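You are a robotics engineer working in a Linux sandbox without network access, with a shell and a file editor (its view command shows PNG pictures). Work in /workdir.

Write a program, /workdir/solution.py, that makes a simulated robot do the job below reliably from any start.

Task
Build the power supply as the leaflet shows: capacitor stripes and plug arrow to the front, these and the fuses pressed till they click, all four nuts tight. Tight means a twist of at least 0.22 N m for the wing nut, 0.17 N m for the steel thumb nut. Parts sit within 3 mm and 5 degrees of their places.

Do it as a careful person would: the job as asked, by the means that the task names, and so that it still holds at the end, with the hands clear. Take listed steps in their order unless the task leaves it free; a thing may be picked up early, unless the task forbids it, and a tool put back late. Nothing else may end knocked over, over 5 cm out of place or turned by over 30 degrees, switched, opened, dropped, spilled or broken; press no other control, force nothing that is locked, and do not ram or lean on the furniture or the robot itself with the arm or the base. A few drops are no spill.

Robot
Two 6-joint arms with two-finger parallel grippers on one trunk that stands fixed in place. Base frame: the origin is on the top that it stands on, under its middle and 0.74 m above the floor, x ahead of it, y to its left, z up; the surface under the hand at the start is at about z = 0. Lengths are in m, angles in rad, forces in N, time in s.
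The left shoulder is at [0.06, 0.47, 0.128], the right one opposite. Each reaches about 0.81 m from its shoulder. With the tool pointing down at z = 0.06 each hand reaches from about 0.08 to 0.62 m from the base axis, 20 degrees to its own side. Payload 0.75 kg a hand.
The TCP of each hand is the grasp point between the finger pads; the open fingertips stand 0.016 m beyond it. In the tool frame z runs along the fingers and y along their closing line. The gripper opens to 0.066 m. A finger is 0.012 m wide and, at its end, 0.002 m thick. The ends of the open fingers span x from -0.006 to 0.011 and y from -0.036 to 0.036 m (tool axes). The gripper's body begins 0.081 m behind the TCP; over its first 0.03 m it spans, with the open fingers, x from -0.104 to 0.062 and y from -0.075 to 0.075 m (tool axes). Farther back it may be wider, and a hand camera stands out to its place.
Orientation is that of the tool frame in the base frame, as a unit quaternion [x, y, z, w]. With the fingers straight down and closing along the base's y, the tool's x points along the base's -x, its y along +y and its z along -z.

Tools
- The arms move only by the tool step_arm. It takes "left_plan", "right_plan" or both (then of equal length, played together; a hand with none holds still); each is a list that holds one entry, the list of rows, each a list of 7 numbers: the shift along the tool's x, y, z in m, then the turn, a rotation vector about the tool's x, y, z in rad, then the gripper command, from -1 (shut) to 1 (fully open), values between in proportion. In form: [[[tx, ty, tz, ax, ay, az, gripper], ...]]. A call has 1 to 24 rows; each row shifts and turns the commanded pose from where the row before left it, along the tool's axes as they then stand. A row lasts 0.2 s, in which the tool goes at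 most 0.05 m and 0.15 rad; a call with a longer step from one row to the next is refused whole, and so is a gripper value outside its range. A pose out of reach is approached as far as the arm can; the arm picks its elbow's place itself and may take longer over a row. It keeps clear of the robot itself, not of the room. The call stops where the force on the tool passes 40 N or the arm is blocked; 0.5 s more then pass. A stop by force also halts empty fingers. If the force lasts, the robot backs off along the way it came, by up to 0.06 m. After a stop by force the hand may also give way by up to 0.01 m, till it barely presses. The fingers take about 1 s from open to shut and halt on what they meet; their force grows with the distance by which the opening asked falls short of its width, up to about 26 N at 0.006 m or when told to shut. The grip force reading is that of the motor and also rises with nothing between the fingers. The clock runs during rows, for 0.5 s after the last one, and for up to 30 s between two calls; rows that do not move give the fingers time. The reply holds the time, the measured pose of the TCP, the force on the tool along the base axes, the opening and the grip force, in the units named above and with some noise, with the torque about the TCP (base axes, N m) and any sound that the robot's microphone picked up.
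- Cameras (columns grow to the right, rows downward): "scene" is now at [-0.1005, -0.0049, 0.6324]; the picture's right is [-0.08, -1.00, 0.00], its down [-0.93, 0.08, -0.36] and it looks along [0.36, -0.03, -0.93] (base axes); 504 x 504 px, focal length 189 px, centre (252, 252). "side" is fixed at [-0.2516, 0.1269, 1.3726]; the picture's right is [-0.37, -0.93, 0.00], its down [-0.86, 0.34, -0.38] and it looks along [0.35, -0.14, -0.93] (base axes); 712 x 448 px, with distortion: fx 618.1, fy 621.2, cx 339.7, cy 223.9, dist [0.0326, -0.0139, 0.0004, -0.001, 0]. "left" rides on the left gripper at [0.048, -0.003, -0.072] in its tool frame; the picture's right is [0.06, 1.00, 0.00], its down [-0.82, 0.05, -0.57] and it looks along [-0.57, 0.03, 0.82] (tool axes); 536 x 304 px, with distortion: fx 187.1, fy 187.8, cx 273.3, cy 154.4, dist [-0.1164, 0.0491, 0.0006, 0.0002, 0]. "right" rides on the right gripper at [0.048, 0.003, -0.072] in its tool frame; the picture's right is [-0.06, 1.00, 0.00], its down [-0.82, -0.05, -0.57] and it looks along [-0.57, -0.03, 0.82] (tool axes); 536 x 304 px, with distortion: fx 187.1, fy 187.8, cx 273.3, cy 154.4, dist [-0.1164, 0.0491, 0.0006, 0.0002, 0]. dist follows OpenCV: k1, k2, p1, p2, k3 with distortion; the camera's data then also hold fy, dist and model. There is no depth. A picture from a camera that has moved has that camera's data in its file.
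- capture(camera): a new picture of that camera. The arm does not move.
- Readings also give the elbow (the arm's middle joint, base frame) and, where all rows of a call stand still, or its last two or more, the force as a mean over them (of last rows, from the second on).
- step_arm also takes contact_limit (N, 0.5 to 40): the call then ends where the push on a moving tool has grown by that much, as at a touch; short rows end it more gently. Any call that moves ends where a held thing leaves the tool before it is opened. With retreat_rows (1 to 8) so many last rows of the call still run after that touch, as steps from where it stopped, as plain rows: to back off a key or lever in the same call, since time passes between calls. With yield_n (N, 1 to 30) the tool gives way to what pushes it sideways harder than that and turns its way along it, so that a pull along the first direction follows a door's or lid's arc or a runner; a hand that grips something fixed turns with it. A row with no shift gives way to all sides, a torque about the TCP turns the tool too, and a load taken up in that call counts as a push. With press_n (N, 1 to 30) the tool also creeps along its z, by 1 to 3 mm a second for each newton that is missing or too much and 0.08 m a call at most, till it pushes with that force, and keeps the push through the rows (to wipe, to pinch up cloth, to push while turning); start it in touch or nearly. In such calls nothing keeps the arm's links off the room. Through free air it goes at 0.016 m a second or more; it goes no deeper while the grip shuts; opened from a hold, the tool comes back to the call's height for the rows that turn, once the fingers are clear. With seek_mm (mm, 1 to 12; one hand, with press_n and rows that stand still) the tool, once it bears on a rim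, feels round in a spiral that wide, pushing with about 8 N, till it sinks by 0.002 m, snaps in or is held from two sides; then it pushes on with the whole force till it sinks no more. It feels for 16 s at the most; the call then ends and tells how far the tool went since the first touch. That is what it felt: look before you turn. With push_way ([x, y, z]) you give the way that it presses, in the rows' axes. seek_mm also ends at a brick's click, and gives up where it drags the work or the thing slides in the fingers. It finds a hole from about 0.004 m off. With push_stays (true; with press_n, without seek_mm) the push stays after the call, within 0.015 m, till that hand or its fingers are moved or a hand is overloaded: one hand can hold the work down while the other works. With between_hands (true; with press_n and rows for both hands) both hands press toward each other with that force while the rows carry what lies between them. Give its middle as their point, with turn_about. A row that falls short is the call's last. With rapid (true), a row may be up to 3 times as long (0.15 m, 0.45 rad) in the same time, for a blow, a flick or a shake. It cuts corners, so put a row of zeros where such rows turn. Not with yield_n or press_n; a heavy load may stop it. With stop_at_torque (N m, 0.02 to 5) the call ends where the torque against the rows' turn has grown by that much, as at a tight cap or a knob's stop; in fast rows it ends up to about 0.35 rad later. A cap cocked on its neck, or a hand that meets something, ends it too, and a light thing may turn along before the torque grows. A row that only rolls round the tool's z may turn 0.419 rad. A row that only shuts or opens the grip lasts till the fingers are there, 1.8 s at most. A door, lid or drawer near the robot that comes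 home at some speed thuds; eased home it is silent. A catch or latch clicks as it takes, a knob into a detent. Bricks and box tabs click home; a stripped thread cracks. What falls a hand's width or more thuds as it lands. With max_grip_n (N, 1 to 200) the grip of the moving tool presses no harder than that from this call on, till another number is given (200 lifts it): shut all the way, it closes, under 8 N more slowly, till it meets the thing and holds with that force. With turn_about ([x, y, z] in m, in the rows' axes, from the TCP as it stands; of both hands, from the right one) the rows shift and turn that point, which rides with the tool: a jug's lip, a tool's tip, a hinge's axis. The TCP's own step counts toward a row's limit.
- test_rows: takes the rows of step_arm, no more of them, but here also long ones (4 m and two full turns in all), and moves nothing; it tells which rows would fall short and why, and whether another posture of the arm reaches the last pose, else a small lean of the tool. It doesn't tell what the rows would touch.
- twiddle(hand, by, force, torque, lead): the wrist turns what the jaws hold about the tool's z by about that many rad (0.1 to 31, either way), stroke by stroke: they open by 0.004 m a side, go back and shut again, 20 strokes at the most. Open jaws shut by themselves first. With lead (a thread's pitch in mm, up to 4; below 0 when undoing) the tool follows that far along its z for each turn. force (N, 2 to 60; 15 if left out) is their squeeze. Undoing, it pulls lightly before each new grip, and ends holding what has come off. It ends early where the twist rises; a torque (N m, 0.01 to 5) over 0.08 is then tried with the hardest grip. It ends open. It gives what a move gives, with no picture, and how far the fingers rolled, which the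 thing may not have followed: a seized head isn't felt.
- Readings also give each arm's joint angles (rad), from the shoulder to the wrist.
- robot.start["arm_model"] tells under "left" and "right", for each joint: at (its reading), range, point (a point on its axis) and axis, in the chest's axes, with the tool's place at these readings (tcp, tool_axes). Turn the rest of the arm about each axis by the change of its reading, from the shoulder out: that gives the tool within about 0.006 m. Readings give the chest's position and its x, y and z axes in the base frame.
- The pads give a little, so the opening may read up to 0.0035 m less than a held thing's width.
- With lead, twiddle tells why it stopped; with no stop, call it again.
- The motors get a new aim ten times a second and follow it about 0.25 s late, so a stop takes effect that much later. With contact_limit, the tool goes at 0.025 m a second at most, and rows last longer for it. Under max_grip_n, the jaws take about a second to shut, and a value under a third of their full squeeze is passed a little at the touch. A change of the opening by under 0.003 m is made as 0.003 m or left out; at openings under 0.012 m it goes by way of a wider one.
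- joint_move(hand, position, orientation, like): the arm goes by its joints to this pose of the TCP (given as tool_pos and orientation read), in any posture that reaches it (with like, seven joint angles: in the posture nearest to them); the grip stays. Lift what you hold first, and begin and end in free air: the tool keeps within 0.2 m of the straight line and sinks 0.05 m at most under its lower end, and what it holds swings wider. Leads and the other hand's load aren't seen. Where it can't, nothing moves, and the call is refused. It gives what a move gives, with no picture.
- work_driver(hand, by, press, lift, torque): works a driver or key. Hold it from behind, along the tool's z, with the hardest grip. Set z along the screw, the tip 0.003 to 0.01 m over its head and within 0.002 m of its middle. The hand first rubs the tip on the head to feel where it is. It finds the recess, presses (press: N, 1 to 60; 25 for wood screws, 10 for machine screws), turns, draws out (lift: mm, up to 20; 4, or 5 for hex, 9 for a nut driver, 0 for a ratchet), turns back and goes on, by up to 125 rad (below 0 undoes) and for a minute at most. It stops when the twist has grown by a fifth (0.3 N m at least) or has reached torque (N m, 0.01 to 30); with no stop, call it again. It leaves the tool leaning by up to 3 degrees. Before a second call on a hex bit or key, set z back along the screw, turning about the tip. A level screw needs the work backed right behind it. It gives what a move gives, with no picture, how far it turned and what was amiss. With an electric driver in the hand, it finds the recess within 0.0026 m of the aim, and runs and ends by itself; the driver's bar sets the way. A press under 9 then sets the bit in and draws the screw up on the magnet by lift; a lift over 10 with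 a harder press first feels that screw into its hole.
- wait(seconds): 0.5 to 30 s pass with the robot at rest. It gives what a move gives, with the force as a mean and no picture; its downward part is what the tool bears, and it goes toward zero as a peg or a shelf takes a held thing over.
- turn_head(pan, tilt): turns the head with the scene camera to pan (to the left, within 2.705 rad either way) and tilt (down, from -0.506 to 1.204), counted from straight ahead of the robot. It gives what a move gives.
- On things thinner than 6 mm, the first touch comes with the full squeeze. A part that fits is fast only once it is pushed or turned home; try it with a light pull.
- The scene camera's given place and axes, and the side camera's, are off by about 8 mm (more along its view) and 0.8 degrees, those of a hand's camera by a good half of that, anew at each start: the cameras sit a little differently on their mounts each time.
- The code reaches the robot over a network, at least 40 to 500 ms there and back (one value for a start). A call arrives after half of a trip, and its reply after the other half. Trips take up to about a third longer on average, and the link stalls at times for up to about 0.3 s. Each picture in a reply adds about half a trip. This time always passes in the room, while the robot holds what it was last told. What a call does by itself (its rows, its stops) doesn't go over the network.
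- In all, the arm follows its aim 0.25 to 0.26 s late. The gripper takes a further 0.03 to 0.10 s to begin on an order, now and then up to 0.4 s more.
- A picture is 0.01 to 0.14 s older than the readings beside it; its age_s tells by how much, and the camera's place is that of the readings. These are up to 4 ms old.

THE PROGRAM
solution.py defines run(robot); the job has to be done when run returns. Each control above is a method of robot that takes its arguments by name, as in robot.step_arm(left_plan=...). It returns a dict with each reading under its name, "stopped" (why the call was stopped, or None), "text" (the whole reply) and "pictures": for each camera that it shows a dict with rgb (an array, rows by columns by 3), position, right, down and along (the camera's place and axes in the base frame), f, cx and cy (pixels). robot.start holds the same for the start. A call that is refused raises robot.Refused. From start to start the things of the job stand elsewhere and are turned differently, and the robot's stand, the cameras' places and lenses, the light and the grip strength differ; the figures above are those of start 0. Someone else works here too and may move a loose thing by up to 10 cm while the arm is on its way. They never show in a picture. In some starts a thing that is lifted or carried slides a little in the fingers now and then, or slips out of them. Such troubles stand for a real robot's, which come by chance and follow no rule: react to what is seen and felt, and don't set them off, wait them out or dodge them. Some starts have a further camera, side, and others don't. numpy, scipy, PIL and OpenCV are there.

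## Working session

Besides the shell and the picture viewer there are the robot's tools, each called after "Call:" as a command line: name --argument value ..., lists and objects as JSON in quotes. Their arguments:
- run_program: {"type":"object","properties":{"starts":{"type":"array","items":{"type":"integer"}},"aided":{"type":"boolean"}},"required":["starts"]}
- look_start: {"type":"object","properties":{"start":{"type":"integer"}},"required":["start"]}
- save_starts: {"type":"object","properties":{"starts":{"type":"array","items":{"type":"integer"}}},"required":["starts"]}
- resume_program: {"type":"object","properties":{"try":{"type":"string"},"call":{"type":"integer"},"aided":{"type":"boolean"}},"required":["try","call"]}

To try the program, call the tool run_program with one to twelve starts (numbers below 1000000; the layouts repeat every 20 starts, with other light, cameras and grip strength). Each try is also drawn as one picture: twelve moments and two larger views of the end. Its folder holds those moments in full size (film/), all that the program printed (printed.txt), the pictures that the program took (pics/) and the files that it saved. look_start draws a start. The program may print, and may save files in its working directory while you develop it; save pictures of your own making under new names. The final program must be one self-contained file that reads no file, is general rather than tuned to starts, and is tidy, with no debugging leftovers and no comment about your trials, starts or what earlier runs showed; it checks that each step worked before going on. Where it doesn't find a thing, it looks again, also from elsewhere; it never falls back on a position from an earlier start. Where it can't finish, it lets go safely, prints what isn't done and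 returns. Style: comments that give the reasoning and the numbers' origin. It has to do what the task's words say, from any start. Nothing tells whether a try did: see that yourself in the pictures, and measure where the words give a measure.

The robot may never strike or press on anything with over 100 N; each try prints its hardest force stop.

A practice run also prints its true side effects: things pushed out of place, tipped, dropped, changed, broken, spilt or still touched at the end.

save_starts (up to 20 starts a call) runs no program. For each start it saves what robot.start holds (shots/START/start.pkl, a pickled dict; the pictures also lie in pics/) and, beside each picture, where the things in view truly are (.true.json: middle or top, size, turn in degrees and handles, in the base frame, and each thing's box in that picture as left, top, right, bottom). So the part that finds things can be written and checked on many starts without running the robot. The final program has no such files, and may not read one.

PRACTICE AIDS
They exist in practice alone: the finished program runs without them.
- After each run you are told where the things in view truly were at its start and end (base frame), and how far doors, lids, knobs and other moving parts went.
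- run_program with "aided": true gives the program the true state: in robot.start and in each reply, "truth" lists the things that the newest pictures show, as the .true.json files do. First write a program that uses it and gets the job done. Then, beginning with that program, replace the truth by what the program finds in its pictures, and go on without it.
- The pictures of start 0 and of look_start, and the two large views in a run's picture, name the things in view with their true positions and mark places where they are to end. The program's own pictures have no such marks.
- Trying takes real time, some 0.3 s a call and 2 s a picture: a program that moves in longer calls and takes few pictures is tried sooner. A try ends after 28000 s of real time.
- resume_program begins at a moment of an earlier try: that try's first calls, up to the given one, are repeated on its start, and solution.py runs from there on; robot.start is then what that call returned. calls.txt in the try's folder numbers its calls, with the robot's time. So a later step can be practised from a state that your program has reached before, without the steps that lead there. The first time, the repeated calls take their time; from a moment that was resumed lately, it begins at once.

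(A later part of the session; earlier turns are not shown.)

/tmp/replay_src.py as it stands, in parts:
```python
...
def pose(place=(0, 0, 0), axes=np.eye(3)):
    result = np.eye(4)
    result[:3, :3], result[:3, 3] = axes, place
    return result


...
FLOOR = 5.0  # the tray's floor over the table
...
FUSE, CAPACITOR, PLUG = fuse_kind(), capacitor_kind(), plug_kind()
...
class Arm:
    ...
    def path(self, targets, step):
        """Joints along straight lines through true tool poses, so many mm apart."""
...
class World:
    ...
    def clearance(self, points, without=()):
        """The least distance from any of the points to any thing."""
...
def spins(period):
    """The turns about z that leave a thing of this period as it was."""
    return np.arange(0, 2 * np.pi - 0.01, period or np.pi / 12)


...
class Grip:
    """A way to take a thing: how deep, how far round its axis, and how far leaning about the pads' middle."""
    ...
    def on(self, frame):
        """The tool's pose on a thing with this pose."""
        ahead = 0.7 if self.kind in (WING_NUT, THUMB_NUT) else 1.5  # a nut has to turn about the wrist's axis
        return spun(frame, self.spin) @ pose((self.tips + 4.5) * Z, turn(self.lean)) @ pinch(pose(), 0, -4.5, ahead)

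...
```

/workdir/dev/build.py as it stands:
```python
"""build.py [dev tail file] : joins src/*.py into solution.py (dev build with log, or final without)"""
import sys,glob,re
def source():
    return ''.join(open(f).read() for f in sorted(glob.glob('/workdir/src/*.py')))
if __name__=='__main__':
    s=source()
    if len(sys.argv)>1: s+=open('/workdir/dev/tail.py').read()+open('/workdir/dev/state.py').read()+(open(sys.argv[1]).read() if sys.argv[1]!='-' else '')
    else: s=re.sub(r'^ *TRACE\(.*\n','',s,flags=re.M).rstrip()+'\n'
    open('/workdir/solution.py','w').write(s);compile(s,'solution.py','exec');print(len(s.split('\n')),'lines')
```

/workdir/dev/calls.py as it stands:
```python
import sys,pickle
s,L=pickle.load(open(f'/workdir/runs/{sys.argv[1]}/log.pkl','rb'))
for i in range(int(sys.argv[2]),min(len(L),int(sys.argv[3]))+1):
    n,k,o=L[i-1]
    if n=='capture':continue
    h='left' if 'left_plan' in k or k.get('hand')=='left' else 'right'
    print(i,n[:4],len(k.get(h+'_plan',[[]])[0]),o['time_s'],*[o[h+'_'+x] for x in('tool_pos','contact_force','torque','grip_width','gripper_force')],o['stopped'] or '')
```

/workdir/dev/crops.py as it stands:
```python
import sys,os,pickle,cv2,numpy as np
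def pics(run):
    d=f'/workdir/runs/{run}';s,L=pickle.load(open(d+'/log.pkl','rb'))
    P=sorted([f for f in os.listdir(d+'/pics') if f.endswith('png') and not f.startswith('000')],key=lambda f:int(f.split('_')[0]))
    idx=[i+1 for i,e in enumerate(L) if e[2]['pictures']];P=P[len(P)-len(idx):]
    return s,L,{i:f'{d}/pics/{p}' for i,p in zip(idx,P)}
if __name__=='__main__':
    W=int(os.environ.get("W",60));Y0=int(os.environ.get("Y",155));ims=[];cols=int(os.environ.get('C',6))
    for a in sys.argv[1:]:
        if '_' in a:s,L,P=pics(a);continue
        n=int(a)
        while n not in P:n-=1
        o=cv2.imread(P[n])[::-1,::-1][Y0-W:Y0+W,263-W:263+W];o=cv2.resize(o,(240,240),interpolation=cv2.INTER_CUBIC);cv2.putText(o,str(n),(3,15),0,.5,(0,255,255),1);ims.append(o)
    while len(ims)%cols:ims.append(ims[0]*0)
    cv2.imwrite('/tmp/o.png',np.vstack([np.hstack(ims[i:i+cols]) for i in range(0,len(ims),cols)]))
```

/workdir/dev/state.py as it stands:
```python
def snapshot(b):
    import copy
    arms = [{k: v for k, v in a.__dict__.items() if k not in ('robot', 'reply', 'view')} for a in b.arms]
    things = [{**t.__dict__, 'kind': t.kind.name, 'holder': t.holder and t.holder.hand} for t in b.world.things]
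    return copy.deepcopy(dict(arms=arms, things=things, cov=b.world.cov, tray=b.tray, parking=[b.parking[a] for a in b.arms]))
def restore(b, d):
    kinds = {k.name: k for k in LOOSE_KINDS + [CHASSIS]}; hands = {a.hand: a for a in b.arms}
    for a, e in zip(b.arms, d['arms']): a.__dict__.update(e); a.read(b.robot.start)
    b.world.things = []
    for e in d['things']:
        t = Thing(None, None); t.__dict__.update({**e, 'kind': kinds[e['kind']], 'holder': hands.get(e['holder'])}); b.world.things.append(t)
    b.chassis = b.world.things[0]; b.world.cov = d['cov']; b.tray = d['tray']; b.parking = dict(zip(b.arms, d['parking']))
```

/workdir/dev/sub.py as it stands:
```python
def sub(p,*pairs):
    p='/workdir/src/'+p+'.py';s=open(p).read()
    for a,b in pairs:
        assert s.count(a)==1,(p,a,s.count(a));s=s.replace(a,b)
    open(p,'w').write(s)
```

View /tmp/o.png

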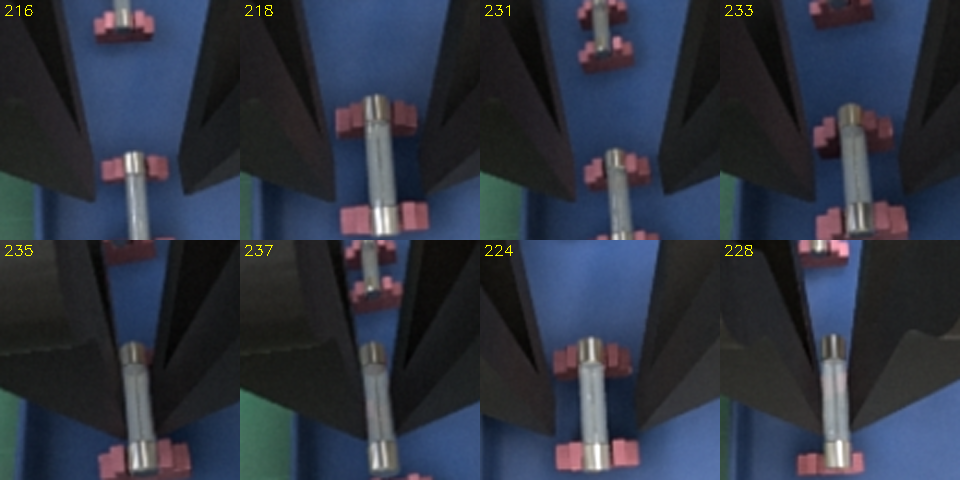

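```bash
cd /workdir && export OMP_NUM_THREADS=1 OPENBLAS_NUM_THREADS=1 && cat > /tmp/e.py <<'E'
import sys;sys.path.insert(0,'/workdir/dev')
from sub import sub
sub('h_hands',('''        # Off its holder, the tips just touch what the thing lies on.
        bottom = thing.pose[:3, 3] - kind.rests[-1] * Z
        ground = bottom[2] if self.world.clearance([bottom - Z], [thing]) < 0 else FLOOR
        tips = max(kind.tips, ground - 1 - thing.pose[2, 3])
''','''        on_holder = thing.last_place is None and thing.pose[2, 3] > FLOOR + kind.rests[0] - 2
        tips = kind.tips if on_holder else max(kind.tips, -kind.rests[-1] - 1)  # they just touch what it lies on
'''),
('''        ways = (Y, -Y, X, -X) if kind is FUSE else (Y, -Y)  # the pads have to stay flat on the thing
        for leans in [[0 * Z], *(np.multiply(ways, size) for size in (0.1, 0.2, 0.3))]:
            grip = max((Grip(kind, tips, spin, lean) for spin in spins(kind.period and np.pi) for lean in leans), key=merit)
''','''        # The pads stay flat on the thing in a lean about their closing line, or about a fuse's own axis.
        ways = (X, Y) if kind is FUSE else (Y,)
        for leans in [[0 * Z], *([size * way, -size * way] for way in ways for size in (0.1, 0.2, 0.3))]:
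            grips = [Grip(kind, tips, spin, lean) for spin in spins(kind.period and np.pi) for lean in leans]
            grip = max(grips, key=merit)
'''))
E
python3 /tmp/e.py; python3 dev/mock.py 3 0.1 | tail -4; python3 dev/build.py -; cp -r src keep/src_019
```

```text
  File "/tmp/replay_src.py", line 1548, in mount
    raise Failed(f"the {thing.kind.name} could not be fitted")
solution.Failed: the capacitor could not be fitted

1843 lines
```

Call:
run_program --starts '[40,41,42,43,44,45,46,47,48,49,50,51]'

```text
start 40: the program ran to its end; ended at 1185 s after 667 calls; force stops 0; side effects: none; picture: runs/019_start40/film.png
truly, at the start (base frame, m): red rubber pad middle [0.327, 0.235, 0.016], turned -90.0 degrees; ring transformer middle [0.203, 0.24, 0.019], turned -90.0 degrees; clamp disc middle [0.32, 0.323, 0.016], turned -90.0 degrees; red rubber pad middle [0.327, 0.153, 0.016], turned -90.0 degrees; ring transformer middle [0.203, 0.153, 0.019], turned -90.0 degrees; clamp disc middle [0.21, 0.323, 0.016], turned -90.0 degrees; white spacer middle [0.28, -0.175, 0.012], turned -90.0 degrees; white spacer middle [0.235, -0.175, 0.012], turned -90.0 degrees; white spacer middle [0.28, -0.223, 0.012], turned -90.0 degrees; white spacer middle [0.235, -0.223, 0.012], turned -90.0 degrees; regulator board middle [0.307, -0.33, 0.031], turned -90.0 degrees; wing nut middle [0.268, 0.277, 0.014], turned -78.0 degrees; wing nut middle [0.268, 0.195, 0.014], turned -103.0 degrees; steel thumb nut middle [0.185, -0.173, 0.012], turned -90.0 degrees; steel thumb nut middle [0.185, -0.227, 0.012], turned -90.0 degrees; blue capacitor middle [0.337, -0.173, 0.025], turned -55.0 degrees
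truly, at the end (base frame, m): red rubber pad middle [0.302, 0.056, 0.015], turned -90.0 degrees; ring transformer middle [0.229, 0.057, 0.031], turned -90.0 degrees; clamp disc middle [0.229, 0.057, 0.046], turned -90.0 degrees; red rubber pad middle [0.229, 0.057, 0.015], turned -91.0 degrees; ring transformer middle [0.302, 0.056, 0.031], turned -91.0 degrees; clamp disc middle [0.302, 0.057, 0.046], turned -90.0 degrees; white spacer middle [0.318, -0.107, 0.021], turned -90.0 degrees; white spacer middle [0.212, -0.107, 0.021], turned -90.0 degrees; white spacer middle [0.318, -0.002, 0.021], turned -91.0 degrees; white spacer middle [0.212, -0.001, 0.021], turned -91.0 degrees; regulator board middle [0.266, -0.055, 0.044], turned -90.0 degrees; wing nut middle [0.302, 0.056, 0.056], turned 68.0 degrees; wing nut middle [0.228, 0.056, 0.056], turned -113.0 degrees; steel thumb nut middle [0.318, -0.108, 0.037], turned 100.0 degrees; steel thumb nut middle [0.212, -0.002, 0.037], turned 117.0 degrees; blue capacitor middle [0.296, -0.077, 0.05], turned -90.0 degrees
The power supply is built.
end 667 1185.2 58

start 41: the program ran to its end; ended at 1057 s after 731 calls; force stops 0; side effects: none; picture: runs/019_start41/film.png
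truly, at the start (base frame, m): red rubber pad middle [0.327, 0.235, 0.016], turned -90.0 degrees; ring transformer middle [0.203, 0.24, 0.019], turned -90.0 degrees; clamp disc middle [0.32, 0.323, 0.016], turned -90.0 degrees; red rubber pad middle [0.327, 0.153, 0.016], turned -90.0 degrees; ring transformer middle [0.203, 0.153, 0.019], turned -90.0 degrees; clamp disc middle [0.21, 0.323, 0.016], turned -90.0 degrees; white spacer middle [0.28, -0.175, 0.012], turned -90.0 degrees; white spacer middle [0.235, -0.175, 0.012], turned -90.0 degrees; white spacer middle [0.28, -0.223, 0.012], turned -90.0 degrees; white spacer middle [0.235, -0.223, 0.012], turned -90.0 degrees; regulator board middle [0.307, -0.33, 0.031], turned -90.0 degrees; wing nut middle [0.268, 0.277, 0.014], turned -78.0 degrees; wing nut middle [0.268, 0.195, 0.014], turned -103.0 degrees; steel thumb nut middle [0.185, -0.173, 0.012], turned -90.0 degrees; steel thumb nut middle [0.185, -0.227, 0.012], turned -90.0 degrees; blue capacitor middle [0.337, -0.173, 0.025], turned -55.0 degrees
truly, at the end (base frame, m): red rubber pad middle [0.303, 0.056, 0.015], turned -90.0 degrees; ring transformer middle [0.301, 0.057, 0.031], turned -90.0 degrees; clamp disc middle [0.302, 0.057, 0.046], turned -89.0 degrees; red rubber pad middle [0.229, 0.057, 0.015], turned -90.0 degrees; ring transformer middle [0.228, 0.057, 0.031], turned -90.0 degrees; clamp disc middle [0.229, 0.057, 0.046], turned -90.0 degrees; white spacer middle [0.319, -0.001, 0.021], turned -75.0 degrees; white spacer middle [0.213, -0.107, 0.021], turned -90.0 degrees; white spacer middle [0.213, -0.001, 0.021], turned -104.0 degrees; white spacer middle [0.318, -0.107, 0.021], turned -89.0 degrees; regulator board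 middle [0.266, -0.054, 0.044], turned -90.0 degrees; wing nut middle [0.302, 0.057, 0.056], turned 81.0 degrees; wing nut middle [0.228, 0.057, 0.056], turned -108.0 degrees; steel thumb nut middle [0.319, -0.107, 0.037], turned 104.0 degrees; steel thumb nut middle [0.212, -0.001, 0.037], turned 118.0 degrees; blue capacitor middle [0.296, -0.076, 0.05], turned -90.0 degrees
The power supply is built.
end 731 1057.1 59

start 42: the program ran to its end; ended at 1274 s after 737 calls; force stops 0; side effects: none; picture: runs/019_start42/film.png
truly, at the start (base frame, m): red rubber pad middle [0.327, 0.235, 0.016], turned -90.0 degrees; ring transformer middle [0.203, 0.24, 0.019], turned -90.0 degrees; clamp disc middle [0.32, 0.323, 0.016], turned -90.0 degrees; red rubber pad middle [0.327, 0.153, 0.016], turned -90.0 degrees; ring transformer middle [0.203, 0.153, 0.019], turned -90.0 degrees; clamp disc middle [0.21, 0.323, 0.016], turned -90.0 degrees; white spacer middle [0.28, -0.175, 0.012], turned -90.0 degrees; white spacer middle [0.235, -0.175, 0.012], turned -90.0 degrees; white spacer middle [0.28, -0.223, 0.012], turned -90.0 degrees; white spacer middle [0.235, -0.223, 0.012], turned -90.0 degrees; regulator board middle [0.307, -0.33, 0.031], turned -90.0 degrees; wing nut middle [0.268, 0.277, 0.014], turned -78.0 degrees; wing nut middle [0.268, 0.195, 0.014], turned -103.0 degrees; steel thumb nut middle [0.185, -0.173, 0.012], turned -90.0 degrees; steel thumb nut middle [0.185, -0.227, 0.012], turned -90.0 degrees; blue capacitor middle [0.337, -0.173, 0.025], turned -55.0 degrees
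truly, at the end (base frame, m): red rubber pad middle [0.229, 0.056, 0.015], turned -90.0 degrees; ring transformer middle [0.302, 0.057, 0.031], turned -90.0 degrees; clamp disc middle [0.229, 0.057, 0.046], turned -36.0 degrees; red rubber pad middle [0.303, 0.057, 0.015], turned -90.0 degrees; ring transformer middle [0.229, 0.056, 0.031], turned -90.0 degrees; clamp disc middle [0.302, 0.057, 0.046], turned -72.0 degrees; white spacer middle [0.213, -0.001, 0.021], turned -105.0 degrees; white spacer middle [0.319, -0.001, 0.021], turned -75.0 degrees; white spacer middle [0.319, -0.107, 0.021], turned -90.0 degrees; white spacer middle [0.213, -0.107, 0.021], turned -90.0 degrees; regulator board middle [0.266, -0.054, 0.044], turned -90.0 degrees; wing nut middle [0.303, 0.057, 0.056], turned 85.0 degrees; wing nut middle [0.229, 0.057, 0.056], turned -120.0 degrees; steel thumb nut middle [0.319, -0.107, 0.037], turned 100.0 degrees; steel thumb nut middle [0.213, -0.001, 0.037], turned 116.0 degrees; blue capacitor middle [0.296, -0.076, 0.05], turned -90.0 degrees
Trying again: the clamp disc slipped
Trying again: the fingers missed the fuse
The power supply is built.
end 737 1274.1 69

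start 43: the program ran to its end; ended at 1171 s after 731 calls; force stops 0; side effects: none; picture: runs/019_start43/film.png
truly, at the start (base frame, m): red rubber pad middle [0.327, 0.235, 0.016], turned -90.0 degrees; ring transformer middle [0.203, 0.24, 0.019], turned -90.0 degrees; clamp disc middle [0.32, 0.323, 0.016], turned -90.0 degrees; red rubber pad middle [0.327, 0.153, 0.016], turned -90.0 degrees; ring transformer middle [0.203, 0.153, 0.019], turned -90.0 degrees; clamp disc middle [0.21, 0.323, 0.016], turned -90.0 degrees; white spacer middle [0.28, -0.175, 0.012], turned -90.0 degrees; white spacer middle [0.235, -0.175, 0.012], turned -90.0 degrees; white spacer middle [0.28, -0.223, 0.012], turned -90.0 degrees; white spacer middle [0.235, -0.223, 0.012], turned -90.0 degrees; regulator board middle [0.307, -0.33, 0.031], turned -90.0 degrees; wing nut middle [0.268, 0.277, 0.014], turned -78.0 degrees; wing nut middle [0.268, 0.195, 0.014], turned -103.0 degrees; steel thumb nut middle [0.185, -0.173, 0.012], turned -90.0 degrees; steel thumb nut middle [0.185, -0.227, 0.012], turned -90.0 degrees; blue capacitor middle [0.337, -0.173, 0.025], turned -55.0 degrees
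truly, at the end (base frame, m): red rubber pad middle [0.227, 0.056, 0.015], turned -89.0 degrees; ring transformer middle [0.229, 0.057, 0.031], turned -90.0 degrees; clamp disc middle [0.301, 0.056, 0.046], turned -90.0 degrees; red rubber pad middle [0.301, 0.057, 0.015], turned -90.0 degrees; ring transformer middle [0.302, 0.057, 0.031], turned -90.0 degrees; clamp disc middle [0.229, 0.056, 0.046], turned -74.0 degrees; white spacer middle [0.318, -0.108, 0.021], turned -90.0 degrees; white spacer middle [0.317, -0.002, 0.021], turned -74.0 degrees; white spacer middle [0.211, -0.108, 0.021], turned -90.0 degrees; white spacer middle [0.211, -0.002, 0.021], turned -90.0 degrees; regulator board middle [0.264, -0.055, 0.044], turned -90.0 degrees; wing nut middle [0.302, 0.056, 0.056], turned 70.0 degrees; wing nut middle [0.228, 0.056, 0.056], turned -116.0 degrees; steel thumb nut middle [0.211, -0.002, 0.037], turned 119.0 degrees; steel thumb nut middle [0.317, -0.108, 0.037], turned 98.0 degrees; blue capacitor middle [0.294, -0.033, 0.05], turned -91.0 degrees
Trying again: the hand was stopped on its way (stopped in row 8 (right hand): the held thing left the tool; the commanded pose is now the measured one)
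Trying again: the fingers missed the fuse
The power supply is built.
end 731 1170.5 80

start 44: the program ran to its end; ended at 1023 s after 707 calls; force stops 0; side effects: none; picture: runs/019_start44/film.png
truly, at the start (base frame, m): red rubber pad middle [0.327, 0.235, 0.016], turned -90.0 degrees; ring transformer middle [0.203, 0.24, 0.019], turned -90.0 degrees; clamp disc middle [0.32, 0.323, 0.016], turned -90.0 degrees; red rubber pad middle [0.327, 0.153, 0.016], turned -90.0 degrees; ring transformer middle [0.203, 0.153, 0.019], turned -90.0 degrees; clamp disc middle [0.21, 0.323, 0.016], turned -90.0 degrees; white spacer middle [0.28, -0.175, 0.012], turned -90.0 degrees; white spacer middle [0.235, -0.175, 0.012], turned -90.0 degrees; white spacer middle [0.28, -0.223, 0.012], turned -90.0 degrees; white spacer middle [0.235, -0.223, 0.012], turned -90.0 degrees; regulator board middle [0.307, -0.33, 0.031], turned -90.0 degrees; wing nut middle [0.268, 0.277, 0.014], turned -78.0 degrees; wing nut middle [0.268, 0.195, 0.014], turned -103.0 degrees; steel thumb nut middle [0.185, -0.173, 0.012], turned -90.0 degrees; steel thumb nut middle [0.185, -0.227, 0.012], turned -90.0 degrees; blue capacitor middle [0.337, -0.173, 0.025], turned -55.0 degrees
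truly, at the end (base frame, m): red rubber pad middle [0.229, 0.056, 0.015], turned -90.0 degrees; ring transformer middle [0.229, 0.056, 0.031], turned -90.0 degrees; clamp disc middle [0.229, 0.056, 0.046], turned -90.0 degrees; red rubber pad middle [0.302, 0.056, 0.015], turned -90.0 degrees; ring transformer middle [0.302, 0.056, 0.031], turned -90.0 degrees; clamp disc middle [0.301, 0.057, 0.046], turned -91.0 degrees; white spacer middle [0.318, -0.107, 0.021], turned -90.0 degrees; white spacer middle [0.318, -0.001, 0.021], turned -90.0 degrees; white spacer middle [0.212, -0.002, 0.021], turned -100.0 degrees; white spacer middle [0.212, -0.107, 0.021], turned -90.0 degrees; regulator board middle [0.266, -0.054, 0.044], turned -90.0 degrees; wing nut middle [0.302, 0.056, 0.056], turned 69.0 degrees; wing nut middle [0.228, 0.056, 0.056], turned -121.0 degrees; steel thumb nut middle [0.318, -0.108, 0.037], turned 99.0 degrees; steel thumb nut middle [0.212, -0.002, 0.037], turned 114.0 degrees; blue capacitor middle [0.296, -0.076, 0.05], turned -91.0 degrees
The power supply is built.
end 707 1022.9 56

start 45: the program ran to its end; ended at 1160 s after 696 calls; force stops 0; side effects: none; picture: runs/019_start45/film.png
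truly, at the start (base frame, m): red rubber pad middle [0.327, 0.235, 0.016], turned -90.0 degrees; ring transformer middle [0.203, 0.24, 0.019], turned -90.0 degrees; clamp disc middle [0.32, 0.323, 0.016], turned -90.0 degrees; red rubber pad middle [0.327, 0.153, 0.016], turned -90.0 degrees; ring transformer middle [0.203, 0.153, 0.019], turned -90.0 degrees; clamp disc middle [0.21, 0.323, 0.016], turned -90.0 degrees; white spacer middle [0.28, -0.175, 0.012], turned -90.0 degrees; white spacer middle [0.235, -0.175, 0.012], turned -90.0 degrees; white spacer middle [0.28, -0.223, 0.012], turned -90.0 degrees; white spacer middle [0.235, -0.223, 0.012], turned -90.0 degrees; regulator board middle [0.307, -0.33, 0.031], turned -90.0 degrees; wing nut middle [0.268, 0.277, 0.014], turned -78.0 degrees; wing nut middle [0.268, 0.195, 0.014], turned -103.0 degrees; steel thumb nut middle [0.185, -0.173, 0.012], turned -90.0 degrees; steel thumb nut middle [0.185, -0.227, 0.012], turned -90.0 degrees; blue capacitor middle [0.337, -0.173, 0.025], turned -55.0 degrees
truly, at the end (base frame, m): red rubber pad middle [0.229, 0.057, 0.015], turned -89.0 degrees; ring transformer middle [0.23, 0.057, 0.031], turned -89.0 degrees; clamp disc middle [0.229, 0.057, 0.046], turned -89.0 degrees; red rubber pad middle [0.303, 0.056, 0.015], turned -89.0 degrees; ring transformer middle [0.303, 0.057, 0.031], turned -89.0 degrees; clamp disc middle [0.303, 0.056, 0.046], turned -89.0 degrees; white spacer middle [0.213, -0.107, 0.021], turned -89.0 degrees; white spacer middle [0.213, -0.002, 0.021], turned -104.0 degrees; white spacer middle [0.319, -0.001, 0.021], turned -72.0 degrees; white spacer middle [0.319, -0.107, 0.021], turned -88.0 degrees; regulator board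 middle [0.267, -0.054, 0.044], turned -90.0 degrees; wing nut middle [0.303, 0.057, 0.056], turned 79.0 degrees; wing nut middle [0.229, 0.057, 0.056], turned -122.0 degrees; steel thumb nut middle [0.319, -0.107, 0.037], turned 96.0 degrees; steel thumb nut middle [0.213, -0.002, 0.037], turned 114.0 degrees; blue capacitor middle [0.297, -0.076, 0.05], turned -90.0 degrees
The power supply is built.
end 696 1159.4 59

start 46: the program ran to its end; ended at 460 s after 248 calls; force stops 0; side effects: none; picture: runs/019_start46/film.png
truly, at the start (base frame, m): red rubber pad middle [0.327, 0.235, 0.016], turned -90.0 degrees; ring transformer middle [0.203, 0.24, 0.019], turned -90.0 degrees; clamp disc middle [0.32, 0.323, 0.016], turned -90.0 degrees; red rubber pad middle [0.327, 0.153, 0.016], turned -90.0 degrees; ring transformer middle [0.203, 0.153, 0.019], turned -90.0 degrees; clamp disc middle [0.21, 0.323, 0.016], turned -90.0 degrees; white spacer middle [0.28, -0.175, 0.012], turned -90.0 degrees; white spacer middle [0.235, -0.175, 0.012], turned -90.0 degrees; white spacer middle [0.28, -0.223, 0.012], turned -90.0 degrees; white spacer middle [0.235, -0.223, 0.012], turned -90.0 degrees; regulator board middle [0.307, -0.33, 0.031], turned -90.0 degrees; wing nut middle [0.268, 0.277, 0.014], turned -78.0 degrees; wing nut middle [0.268, 0.195, 0.014], turned -103.0 degrees; steel thumb nut middle [0.185, -0.173, 0.012], turned -90.0 degrees; steel thumb nut middle [0.185, -0.227, 0.012], turned -90.0 degrees; blue capacitor middle [0.337, -0.173, 0.025], turned -55.0 degrees
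truly, at the end (base frame, m): red rubber pad middle [0.229, 0.057, 0.016], turned -89.0 degrees; ring transformer middle [0.23, 0.057, 0.031], turned -89.0 degrees; clamp disc middle [0.229, 0.057, 0.047], turned -89.0 degrees; red rubber pad middle [0.303, 0.057, 0.016], turned -90.0 degrees; ring transformer middle [0.302, 0.057, 0.031], turned -90.0 degrees; clamp disc middle [0.303, 0.057, 0.047], turned -89.0 degrees; white spacer middle [0.28, -0.175, 0.012], turned -90.0 degrees; white spacer middle [0.235, -0.175, 0.012], turned -90.0 degrees; white spacer middle [0.28, -0.223, 0.012], turned -90.0 degrees; white spacer middle [0.235, -0.223, 0.012], turned -90.0 degrees; regulator board middle [0.307, -0.33, 0.031], turned -90.0 degrees; wing nut middle [0.268, 0.277, 0.014], turned -78.0 degrees; wing nut middle [0.115, -0.038, 0.009], turned 13.0 degrees; steel thumb nut middle [0.185, -0.173, 0.012], turned -90.0 degrees; steel thumb nut middle [0.185, -0.227, 0.012], turned -90.0 degrees; blue capacitor middle [0.337, -0.173, 0.025], turned -55.0 degrees
Trying again: the wing nut slipped
Stopped: the wing nut was not found. Not done: wing nut, wing nut, spacer, spacer, spacer, spacer, board, thumb nut, thumb nut, fuse, fuse, capacitor, capacitor, plug.
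end 248 459.8 88

start 47: the program ran to its end; ended at 1220 s after 706 calls; force stops 0; side effects: none; picture: runs/019_start47/film.png
truly, at the start (base frame, m): red rubber pad middle [0.327, 0.235, 0.016], turned -90.0 degrees; ring transformer middle [0.203, 0.24, 0.019], turned -90.0 degrees; clamp disc middle [0.32, 0.323, 0.016], turned -90.0 degrees; red rubber pad middle [0.327, 0.153, 0.016], turned -90.0 degrees; ring transformer middle [0.203, 0.153, 0.019], turned -90.0 degrees; clamp disc middle [0.21, 0.323, 0.016], turned -90.0 degrees; white spacer middle [0.28, -0.175, 0.012], turned -90.0 degrees; white spacer middle [0.235, -0.175, 0.012], turned -90.0 degrees; white spacer middle [0.28, -0.223, 0.012], turned -90.0 degrees; white spacer middle [0.235, -0.223, 0.012], turned -90.0 degrees; regulator board middle [0.307, -0.33, 0.031], turned -90.0 degrees; wing nut middle [0.268, 0.277, 0.014], turned -78.0 degrees; wing nut middle [0.268, 0.195, 0.014], turned -103.0 degrees; steel thumb nut middle [0.185, -0.173, 0.012], turned -90.0 degrees; steel thumb nut middle [0.185, -0.227, 0.012], turned -90.0 degrees; blue capacitor middle [0.337, -0.173, 0.025], turned -55.0 degrees
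truly, at the end (base frame, m): red rubber pad middle [0.303, 0.056, 0.015], turned -91.0 degrees; ring transformer middle [0.23, 0.057, 0.031], turned -91.0 degrees; clamp disc middle [0.303, 0.057, 0.046], turned -91.0 degrees; red rubber pad middle [0.23, 0.057, 0.015], turned -91.0 degrees; ring transformer middle [0.303, 0.057, 0.031], turned -91.0 degrees; clamp disc middle [0.229, 0.058, 0.046], turned -88.0 degrees; white spacer middle [0.213, 0.0, 0.021], turned -106.0 degrees; white spacer middle [0.318, -0.107, 0.021], turned -84.0 degrees; white spacer middle [0.319, -0.001, 0.021], turned -75.0 degrees; white spacer middle [0.213, -0.106, 0.021], turned -91.0 degrees; regulator board middle [0.266, -0.054, 0.044], turned -90.0 degrees; wing nut middle [0.303, 0.057, 0.056], turned 82.0 degrees; wing nut middle [0.229, 0.057, 0.056], turned -111.0 degrees; steel thumb nut middle [0.318, -0.107, 0.037], turned 116.0 degrees; steel thumb nut middle [0.213, -0.001, 0.037], turned 128.0 degrees; blue capacitor middle [0.296, -0.032, 0.05], turned -90.0 degrees
The power supply is built.
end 706 1219.3 60

start 48: the program ran to its end; ended at 1078 s after 698 calls; force stops 0; side effects: none; picture: runs/019_start48/film.png
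truly, at the start (base frame, m): red rubber pad middle [0.327, 0.235, 0.016], turned -90.0 degrees; ring transformer middle [0.203, 0.24, 0.019], turned -90.0 degrees; clamp disc middle [0.32, 0.323, 0.016], turned -90.0 degrees; red rubber pad middle [0.327, 0.153, 0.016], turned -90.0 degrees; ring transformer middle [0.203, 0.153, 0.019], turned -90.0 degrees; clamp disc middle [0.21, 0.323, 0.016], turned -90.0 degrees; white spacer middle [0.28, -0.175, 0.012], turned -90.0 degrees; white spacer middle [0.235, -0.175, 0.012], turned -90.0 degrees; white spacer middle [0.28, -0.223, 0.012], turned -90.0 degrees; white spacer middle [0.235, -0.223, 0.012], turned -90.0 degrees; regulator board middle [0.307, -0.33, 0.031], turned -90.0 degrees; wing nut middle [0.268, 0.277, 0.014], turned -78.0 degrees; wing nut middle [0.268, 0.195, 0.014], turned -103.0 degrees; steel thumb nut middle [0.185, -0.173, 0.012], turned -90.0 degrees; steel thumb nut middle [0.185, -0.227, 0.012], turned -90.0 degrees; blue capacitor middle [0.337, -0.173, 0.025], turned -55.0 degrees
truly, at the end (base frame, m): red rubber pad middle [0.229, 0.057, 0.015], turned -91.0 degrees; ring transformer middle [0.229, 0.057, 0.031], turned -91.0 degrees; clamp disc middle [0.302, 0.057, 0.046], turned -91.0 degrees; red rubber pad middle [0.303, 0.057, 0.015], turned -91.0 degrees; ring transformer middle [0.302, 0.057, 0.031], turned -91.0 degrees; clamp disc middle [0.229, 0.057, 0.046], turned -91.0 degrees; white spacer middle [0.318, -0.107, 0.021], turned -91.0 degrees; white spacer middle [0.213, -0.001, 0.021], turned -107.0 degrees; white spacer middle [0.319, -0.002, 0.021], turned -75.0 degrees; white spacer middle [0.212, -0.108, 0.021], turned -91.0 degrees; regulator board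 middle [0.265, -0.054, 0.044], turned -90.0 degrees; wing nut middle [0.302, 0.057, 0.056], turned 82.0 degrees; wing nut middle [0.228, 0.057, 0.056], turned -119.0 degrees; steel thumb nut middle [0.212, -0.001, 0.037], turned 117.0 degrees; steel thumb nut middle [0.318, -0.107, 0.037], turned 101.0 degrees; blue capacitor middle [0.295, -0.076, 0.05], turned -90.0 degrees
The power supply is built.
end 698 1078.2 59

start 49: the program ran to its end; ended at 1066 s after 717 calls; force stops 0; side effects: none; picture: runs/019_start49/film.png
truly, at the start (base frame, m): red rubber pad middle [0.327, 0.235, 0.016], turned -90.0 degrees; ring transformer middle [0.203, 0.24, 0.019], turned -90.0 degrees; clamp disc middle [0.32, 0.323, 0.016], turned -90.0 degrees; red rubber pad middle [0.327, 0.153, 0.016], turned -90.0 degrees; ring transformer middle [0.203, 0.153, 0.019], turned -90.0 degrees; clamp disc middle [0.21, 0.323, 0.016], turned -90.0 degrees; white spacer middle [0.28, -0.175, 0.012], turned -90.0 degrees; white spacer middle [0.235, -0.175, 0.012], turned -90.0 degrees; white spacer middle [0.28, -0.223, 0.012], turned -90.0 degrees; white spacer middle [0.235, -0.223, 0.012], turned -90.0 degrees; regulator board middle [0.307, -0.33, 0.031], turned -90.0 degrees; wing nut middle [0.268, 0.277, 0.014], turned -78.0 degrees; wing nut middle [0.268, 0.195, 0.014], turned -103.0 degrees; steel thumb nut middle [0.185, -0.173, 0.012], turned -90.0 degrees; steel thumb nut middle [0.185, -0.227, 0.012], turned -90.0 degrees; blue capacitor middle [0.337, -0.173, 0.025], turned -55.0 degrees
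truly, at the end (base frame, m): red rubber pad middle [0.301, 0.056, 0.015], turned -90.0 degrees; ring transformer middle [0.228, 0.056, 0.031], turned -106.0 degrees; clamp disc middle [0.229, 0.057, 0.046], turned -90.0 degrees; red rubber pad middle [0.229, 0.056, 0.015], turned -89.0 degrees; ring transformer middle [0.302, 0.057, 0.031], turned -90.0 degrees; clamp disc middle [0.301, 0.056, 0.046], turned -84.0 degrees; white spacer middle [0.212, -0.002, 0.021], turned -104.0 degrees; white spacer middle [0.317, -0.108, 0.021], turned -91.0 degrees; white spacer middle [0.318, -0.002, 0.021], turned -75.0 degrees; white spacer middle [0.212, -0.109, 0.021], turned -90.0 degrees; regulator board middle [0.266, -0.055, 0.044], turned -90.0 degrees; wing nut middle [0.302, 0.056, 0.056], turned 77.0 degrees; wing nut middle [0.228, 0.056, 0.056], turned -115.0 degrees; steel thumb nut middle [0.318, -0.108, 0.037], turned 99.0 degrees; steel thumb nut middle [0.212, -0.002, 0.037], turned 117.0 degrees; blue capacitor middle [0.296, -0.077, 0.05], turned -90.0 degrees
Trying again: the transformer is no longer where it was
The power supply is built.
end 717 1065.7 62

start 50: the program ran to its end; ended at 1059 s after 695 calls; force stops 0; side effects: none; picture: runs/019_start50/film.png
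truly, at the start (base frame, m): red rubber pad middle [0.327, 0.235, 0.016], turned -90.0 degrees; ring transformer middle [0.203, 0.24, 0.019], turned -90.0 degrees; clamp disc middle [0.32, 0.323, 0.016], turned -90.0 degrees; red rubber pad middle [0.327, 0.153, 0.016], turned -90.0 degrees; ring transformer middle [0.203, 0.153, 0.019], turned -90.0 degrees; clamp disc middle [0.21, 0.323, 0.016], turned -90.0 degrees; white spacer middle [0.28, -0.175, 0.012], turned -90.0 degrees; white spacer middle [0.235, -0.175, 0.012], turned -90.0 degrees; white spacer middle [0.28, -0.223, 0.012], turned -90.0 degrees; white spacer middle [0.235, -0.223, 0.012], turned -90.0 degrees; regulator board middle [0.307, -0.33, 0.031], turned -90.0 degrees; wing nut middle [0.268, 0.277, 0.014], turned -78.0 degrees; wing nut middle [0.268, 0.195, 0.014], turned -103.0 degrees; steel thumb nut middle [0.185, -0.173, 0.012], turned -90.0 degrees; steel thumb nut middle [0.185, -0.227, 0.012], turned -90.0 degrees; blue capacitor middle [0.337, -0.173, 0.025], turned -55.0 degrees
truly, at the end (base frame, m): red rubber pad middle [0.302, 0.055, 0.015], turned -91.0 degrees; ring transformer middle [0.302, 0.056, 0.031], turned -91.0 degrees; clamp disc middle [0.229, 0.056, 0.046], turned -90.0 degrees; red rubber pad middle [0.228, 0.057, 0.015], turned -90.0 degrees; ring transformer middle [0.229, 0.056, 0.031], turned -91.0 degrees; clamp disc middle [0.301, 0.056, 0.046], turned -91.0 degrees; white spacer middle [0.318, -0.107, 0.021], turned -90.0 degrees; white spacer middle [0.318, -0.002, 0.021], turned -75.0 degrees; white spacer middle [0.212, -0.002, 0.021], turned -105.0 degrees; white spacer middle [0.211, -0.108, 0.021], turned -90.0 degrees; regulator board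 middle [0.265, -0.055, 0.044], turned -90.0 degrees; wing nut middle [0.302, 0.056, 0.056], turned 67.0 degrees; wing nut middle [0.228, 0.056, 0.056], turned -112.0 degrees; steel thumb nut middle [0.318, -0.108, 0.037], turned 103.0 degrees; steel thumb nut middle [0.212, -0.002, 0.037], turned 120.0 degrees; blue capacitor middle [0.295, -0.077, 0.05], turned -92.0 degrees
The power supply is built.
end 695 1058.5 60

start 51: the program ran to its end; ended at 1144 s after 689 calls; force stops 0; side effects: none; picture: runs/019_start51/film.png
truly, at the start (base frame, m): red rubber pad middle [0.327, 0.235, 0.016], turned -90.0 degrees; ring transformer middle [0.203, 0.24, 0.019], turned -90.0 degrees; clamp disc middle [0.32, 0.323, 0.016], turned -90.0 degrees; red rubber pad middle [0.327, 0.153, 0.016], turned -90.0 degrees; ring transformer middle [0.203, 0.153, 0.019], turned -90.0 degrees; clamp disc middle [0.21, 0.323, 0.016], turned -90.0 degrees; white spacer middle [0.28, -0.175, 0.012], turned -90.0 degrees; white spacer middle [0.235, -0.175, 0.012], turned -90.0 degrees; white spacer middle [0.28, -0.223, 0.012], turned -90.0 degrees; white spacer middle [0.235, -0.223, 0.012], turned -90.0 degrees; regulator board middle [0.307, -0.33, 0.031], turned -90.0 degrees; wing nut middle [0.268, 0.277, 0.014], turned -78.0 degrees; wing nut middle [0.268, 0.195, 0.014], turned -103.0 degrees; steel thumb nut middle [0.185, -0.173, 0.012], turned -90.0 degrees; steel thumb nut middle [0.185, -0.227, 0.012], turned -90.0 degrees; blue capacitor middle [0.337, -0.173, 0.025], turned -55.0 degrees
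truly, at the end (base frame, m): red rubber pad middle [0.229, 0.056, 0.015], turned -91.0 degrees; ring transformer middle [0.302, 0.056, 0.031], turned -91.0 degrees; clamp disc middle [0.229, 0.056, 0.046], turned -91.0 degrees; red rubber pad middle [0.302, 0.057, 0.015], turned -91.0 degrees; ring transformer middle [0.229, 0.057, 0.031], turned -91.0 degrees; clamp disc middle [0.302, 0.056, 0.046], turned -91.0 degrees; white spacer middle [0.212, -0.002, 0.021], turned -90.0 degrees; white spacer middle [0.318, -0.107, 0.021], turned -91.0 degrees; white spacer middle [0.318, -0.002, 0.021], turned -76.0 degrees; white spacer middle [0.212, -0.108, 0.021], turned -91.0 degrees; regulator board middle [0.265, -0.055, 0.044], turned -90.0 degrees; wing nut middle [0.302, 0.056, 0.056], turned 69.0 degrees; wing nut middle [0.228, 0.056, 0.056], turned -113.0 degrees; steel thumb nut middle [0.318, -0.108, 0.037], turned 111.0 degrees; steel thumb nut middle [0.212, -0.002, 0.037], turned 131.0 degrees; blue capacitor middle [0.295, -0.033, 0.05], turned -90.0 degrees
The power supply is built.
end 689 1144.1 59
```

```bash
cd /workdir; grep -B24 -A8 "MISHAP" runs/019_start46/said.txt | cut -c1-150; echo; grep -B12 -A3 "MISHAP" runs/019_start42/said.txt | cut -c1-150;  echo; grep -B7 -A3 "MISHAP" runs/019_start43/said.txt | cut -c1-150; echo MOCK; grep -E "MISHAP" /tmp/said.txt | tail -7
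```

```text
[175 301s]   height clamp disc 0.0 0.45 0.45
[175 301s]   lifted 45.0 [ 0.47 -0.01 11.18] [-0.47  0.27  0.  ]
[178 307s]   height clamp disc 0.0 0.5 0.5
[180 309s]   height clamp disc 0.0 0.51 0.51
[180 309s]   over True [ 0.04 -0.02 14.18]
[181 311s]   lower 0 [0.1  0.05 8.61] [-0. -1.  2.] 
[182 312s]   lower 0 [-0.2   0.76  4.6 ] [1. 0. 2.] 
[184 315s]   left None 0.36 0.31 [ 0.05 -0.06  0.  ]
[184 315s] ===== wing nut
[184 315s]   grip 0.0 [0. 0. 0.] 9.84 2.08
[187 320s]   confirm True 0.33
[187 320s]   approach 0 [ -0.     0.34 -35.05]
[189 323s]   approach 1 [ 0.79 -0.52 -0.91]
[189 323s]   confirm True 0.39
[191 325s]   taken 12.5 [ 0.48  0.   18.83] [ 0.52 -0.03 18.81]
[193 328s]   height wing nut 0.0 0.24 0.24
[193 328s]   lifted 12.5 [ 0.56  0.   18.8 ] [0.06 0.03 0.21]
[196 332s]   height wing nut -7.0 0.16 0.08
[198 334s]   height wing nut 0.0 0.12 0.12
[198 334s]   over True [ 0.55  0.56 10.85]
[199 336s]   lower 0 [ 1.13 -0.38  6.07] [-0.  0.  0.] 
[200 337s]   lower 0 [ 0.43 -0.11  3.99] [ 1. -1.  1.] 
[202 342s]    >> stopped in row 11 (left hand): the held thing left the tool; the commanded pose is now the measured one
[202 342s]   first stroke False [-0.95 -0.06  1.16] 0.0 0.0 [ 1. -0. -0.]
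[202 342s] MISHAP the wing nut slipped
[203 344s] free hand 0.0
[213 359s] FIND wing nut [231.71  59.12  48.86] False
[221 379s] FIND wing nut [258.3  185.08 116.  ] False
[229 402s] FIND wing nut [250.41 316.84 184.  ] False
[238 424s] FIND wing nut [ 258.3 -215.   116. ] False
[246 446s] FIND wing nut [ 250.41 -349.96  184.  ] False
[246 446s] STOPPED Traceback (most recent call last):
  File "solution.py", line 1786, in run

[135 237s]   lower 0 [ 0.34 -0.43  8.7 ] [ 1.  1. -1.] 
[136 239s]   lower 0 [-0.23  0.35  1.  ] [ 0. -1. -2.] 
[138 241s]   left True 0.49 0.3 [-0.27  0.16  0.11]
[138 241s] ===== clamp disc
[138 241s]   grip 0.0 [0. 0. 0.] 8.0 2.25
[141 247s]   confirm True 0.52
[141 247s]   approach 0 [  1.23  -1.05 -26.29]
[143 250s]   approach 1 [ 1.01 -0.46  1.45]
[143 250s]   confirm True 0.54
[145 252s]   taken 45.0 [0.16 0.   9.32] [ 0.05 -0.01  9.32]
[147 255s]   height clamp disc 0.0 0.45 0.45
[147 255s]   lifted 45.0 [-0.02 -0.02  9.34] [ 0.3  -0.61 -0.  ]
[149 261s] MISHAP the clamp disc slipped
[150 263s] free hand 42.8
[167 292s] FIND clamp disc [232.25 140.05  12.25] (array([235.07, 139.68,   5.12]), array([-0.2 , -0.04,  0.  ]))
[167 292s]   grip 5.5 [0. 0. 0.] 7.21 1.98
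--
[608 1064s]   lower 1 [0.21 0.63 3.63] [-1. -2.  7.] STALL
[609 1066s]   bear 7 [0.2  0.62 2.34] [ 2.  3. 10.]
[610 1067s]   bear 12 [0.37 0.68 1.71] [ 2.  4. 14.]
[613 1071s]   left True 0.38 0.34 [ 0.26 -0.11  2.92]
[616 1076s]    >> heard: snap
[616 1076s]   bear 16 [ 0.28 -0.88  1.38] [-1. -1. 20.]
[618 1079s] ===== fuse
[618 1079s]   grip 0.0 [0. 0. 0.] 5.36 2.52
[622 1088s]   confirm True 0.34
[622 1088s]   approach 0 [ -0.    -0.67 -26.16]
[624 1090s]   approach 1 [1.17 0.35 0.28]
[624 1090s]   confirm True 0.38
[625 1096s] MISHAP the fingers missed the fuse
[626 1098s] free hand 7.9
[635 1113s] FIND fuse [ 187.96 -287.57   16.24] (array([ 188.85, -287.61,   16.23]), array([  0.01,   0.01, -89.83]))
[635 1113s]   grip 0.0 [0. 0. 0.] 5.86 2.51

[422 664s]   approach 0 [ -0.72   1.19 -38.69]
[424 668s]   approach 1 [ 1.59 -0.04  1.76]
[426 670s]   approach 2 [ 1.47 -0.09 -0.23]
[428 672s]   approach 3 [-0.33 -0.42 -0.48]
[428 672s]   confirm True 0.55
[430 674s]   taken 47.2 [ 2.19  0.   28.96] [ 2.18 -0.06 28.92]
[431 677s]    >> stopped in row 8 (right hand): the held thing left the tool; the commanded pose is now the measured one
[431 677s] MISHAP the hand was stopped on its way (stopped in row 8 (right hand): the held thing left the tool; the commanded pose is now the measured
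[432 679s] free hand 0.0
[442 692s] FIND board [ 314.45 -330.98   39.95] (array([ 313.52, -329.74,   15.38]), array([-0.08, -0.06, -0.23]))
[442 692s]   grip 0.0 [0. 0. 0.] 16.0 2.29
--
[613 996s]   bear 16 [-0.28  0.8   1.34] [ 2.  6. 16.]
[615 999s] ===== fuse
[615 999s]   grip 0.0 [0. 0. 0.] 5.36 2.53
[619 1007s]   confirm True 0.45
[619 1007s]   approach 0 [ -0.43  -0.56 -26.47]
[621 1009s]   approach 1 [1.12 0.85 0.16]
[621 1009s]   confirm True 0.47
[622 1015s] MISHAP the fingers missed the fuse
[623 1017s] free hand 7.8
[632 1030s] FIND fuse [ 190.17 -286.42   16.34] (array([ 190.65, -286.18,   16.12]), array([  0.01,   0.01, -89.06]))
[632 1030s]   grip 0.0 [0. 0. 0.] 5.87 2.53
MOCK
[574 962s] MISHAP the hand was stopped on its way (left)
[718 1215s] MISHAP the capacitor did not click
[725 1225s] MISHAP the fingers missed the capacitor
[732 1236s] MISHAP the fingers missed the capacitor
[739 1246s] MISHAP the fingers missed the capacitor
[746 1256s] MISHAP the fingers missed the capacitor
[753 1267s] MISHAP the fingers missed the capacitor
```

```bash
cd /workdir && W=55 C=6 python3 dev/crops.py 019_start46 189 191 193 196 198 206 019_start40 $(grep -m1 -A8 "===== wing" runs/019_start40/said.txt | grep -E "lifted" | sed -E 's/\[([0-9]+).*/\1/') $(grep -m1 -A11 "===== wing" runs/019_start40/said.txt | grep -E "height" | tail -2 | sed -E 's/\[([0-9]+).*/\1/') 019_start42 624 019_start43 621 015_start10 665; python3 dev/calls.py 019_start46 190 203 | cut -c1-120
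```

```text
190 step 2 325.0 [0.2662, 0.1938, 0.0251] [0.2, 0.8, -1.1] [-0.03, -0.02, 0.01] 0.0125 30.0 
192 step 8 327.8 [0.2666, 0.1938, 0.0506] [0.4, -0.9, -3.1] [-0.06, -0.07, 0.01] 0.0125 29.7 
194 step 3 329.8 [0.2664, 0.1942, 0.0928] [0.3, -0.7, -2.5] [-0.1, -0.02, -0.02] 0.0125 29.7 
195 step 7 332.0 [0.227, 0.0583, 0.0953] [-1.0, 3.9, 0.2] [-0.06, -0.07, -0.03] 0.0125 30.3 
197 step 5 334.3 [0.2275, 0.0566, 0.086] [-0.4, -0.5, 1.6] [0.13, 0.01, -0.02] 0.0125 30.0 
199 step 3 336.1 [0.2281, 0.0556, 0.0812] [-0.1, 0.0, 0.4] [0.13, -0.03, -0.02] 0.0125 30.1 
200 step 3 337.4 [0.2274, 0.0559, 0.0791] [1.0, -1.3, 0.9] [0.08, 0.04, 0.03] 0.0125 30.2 
201 step 1 338.4 [0.2273, 0.0561, 0.0786] [0.3, -1.6, 0.7] [0.1, 0.07, 0.01] 0.0125 30.1 
202 step 11 341.6 [0.2256, 0.0553, 0.0763] [0.7, -0.3, -0.1] [-0.07, -0.03, 0.0] 0.0 23.8 stopped in row 11 (left hand):
203 step 6 343.6 [0.2256, 0.0553, 0.0763] [0.1, 1.5, -0.4] [-0.07, 0.0, -0.01] 0.0 23.4 
```

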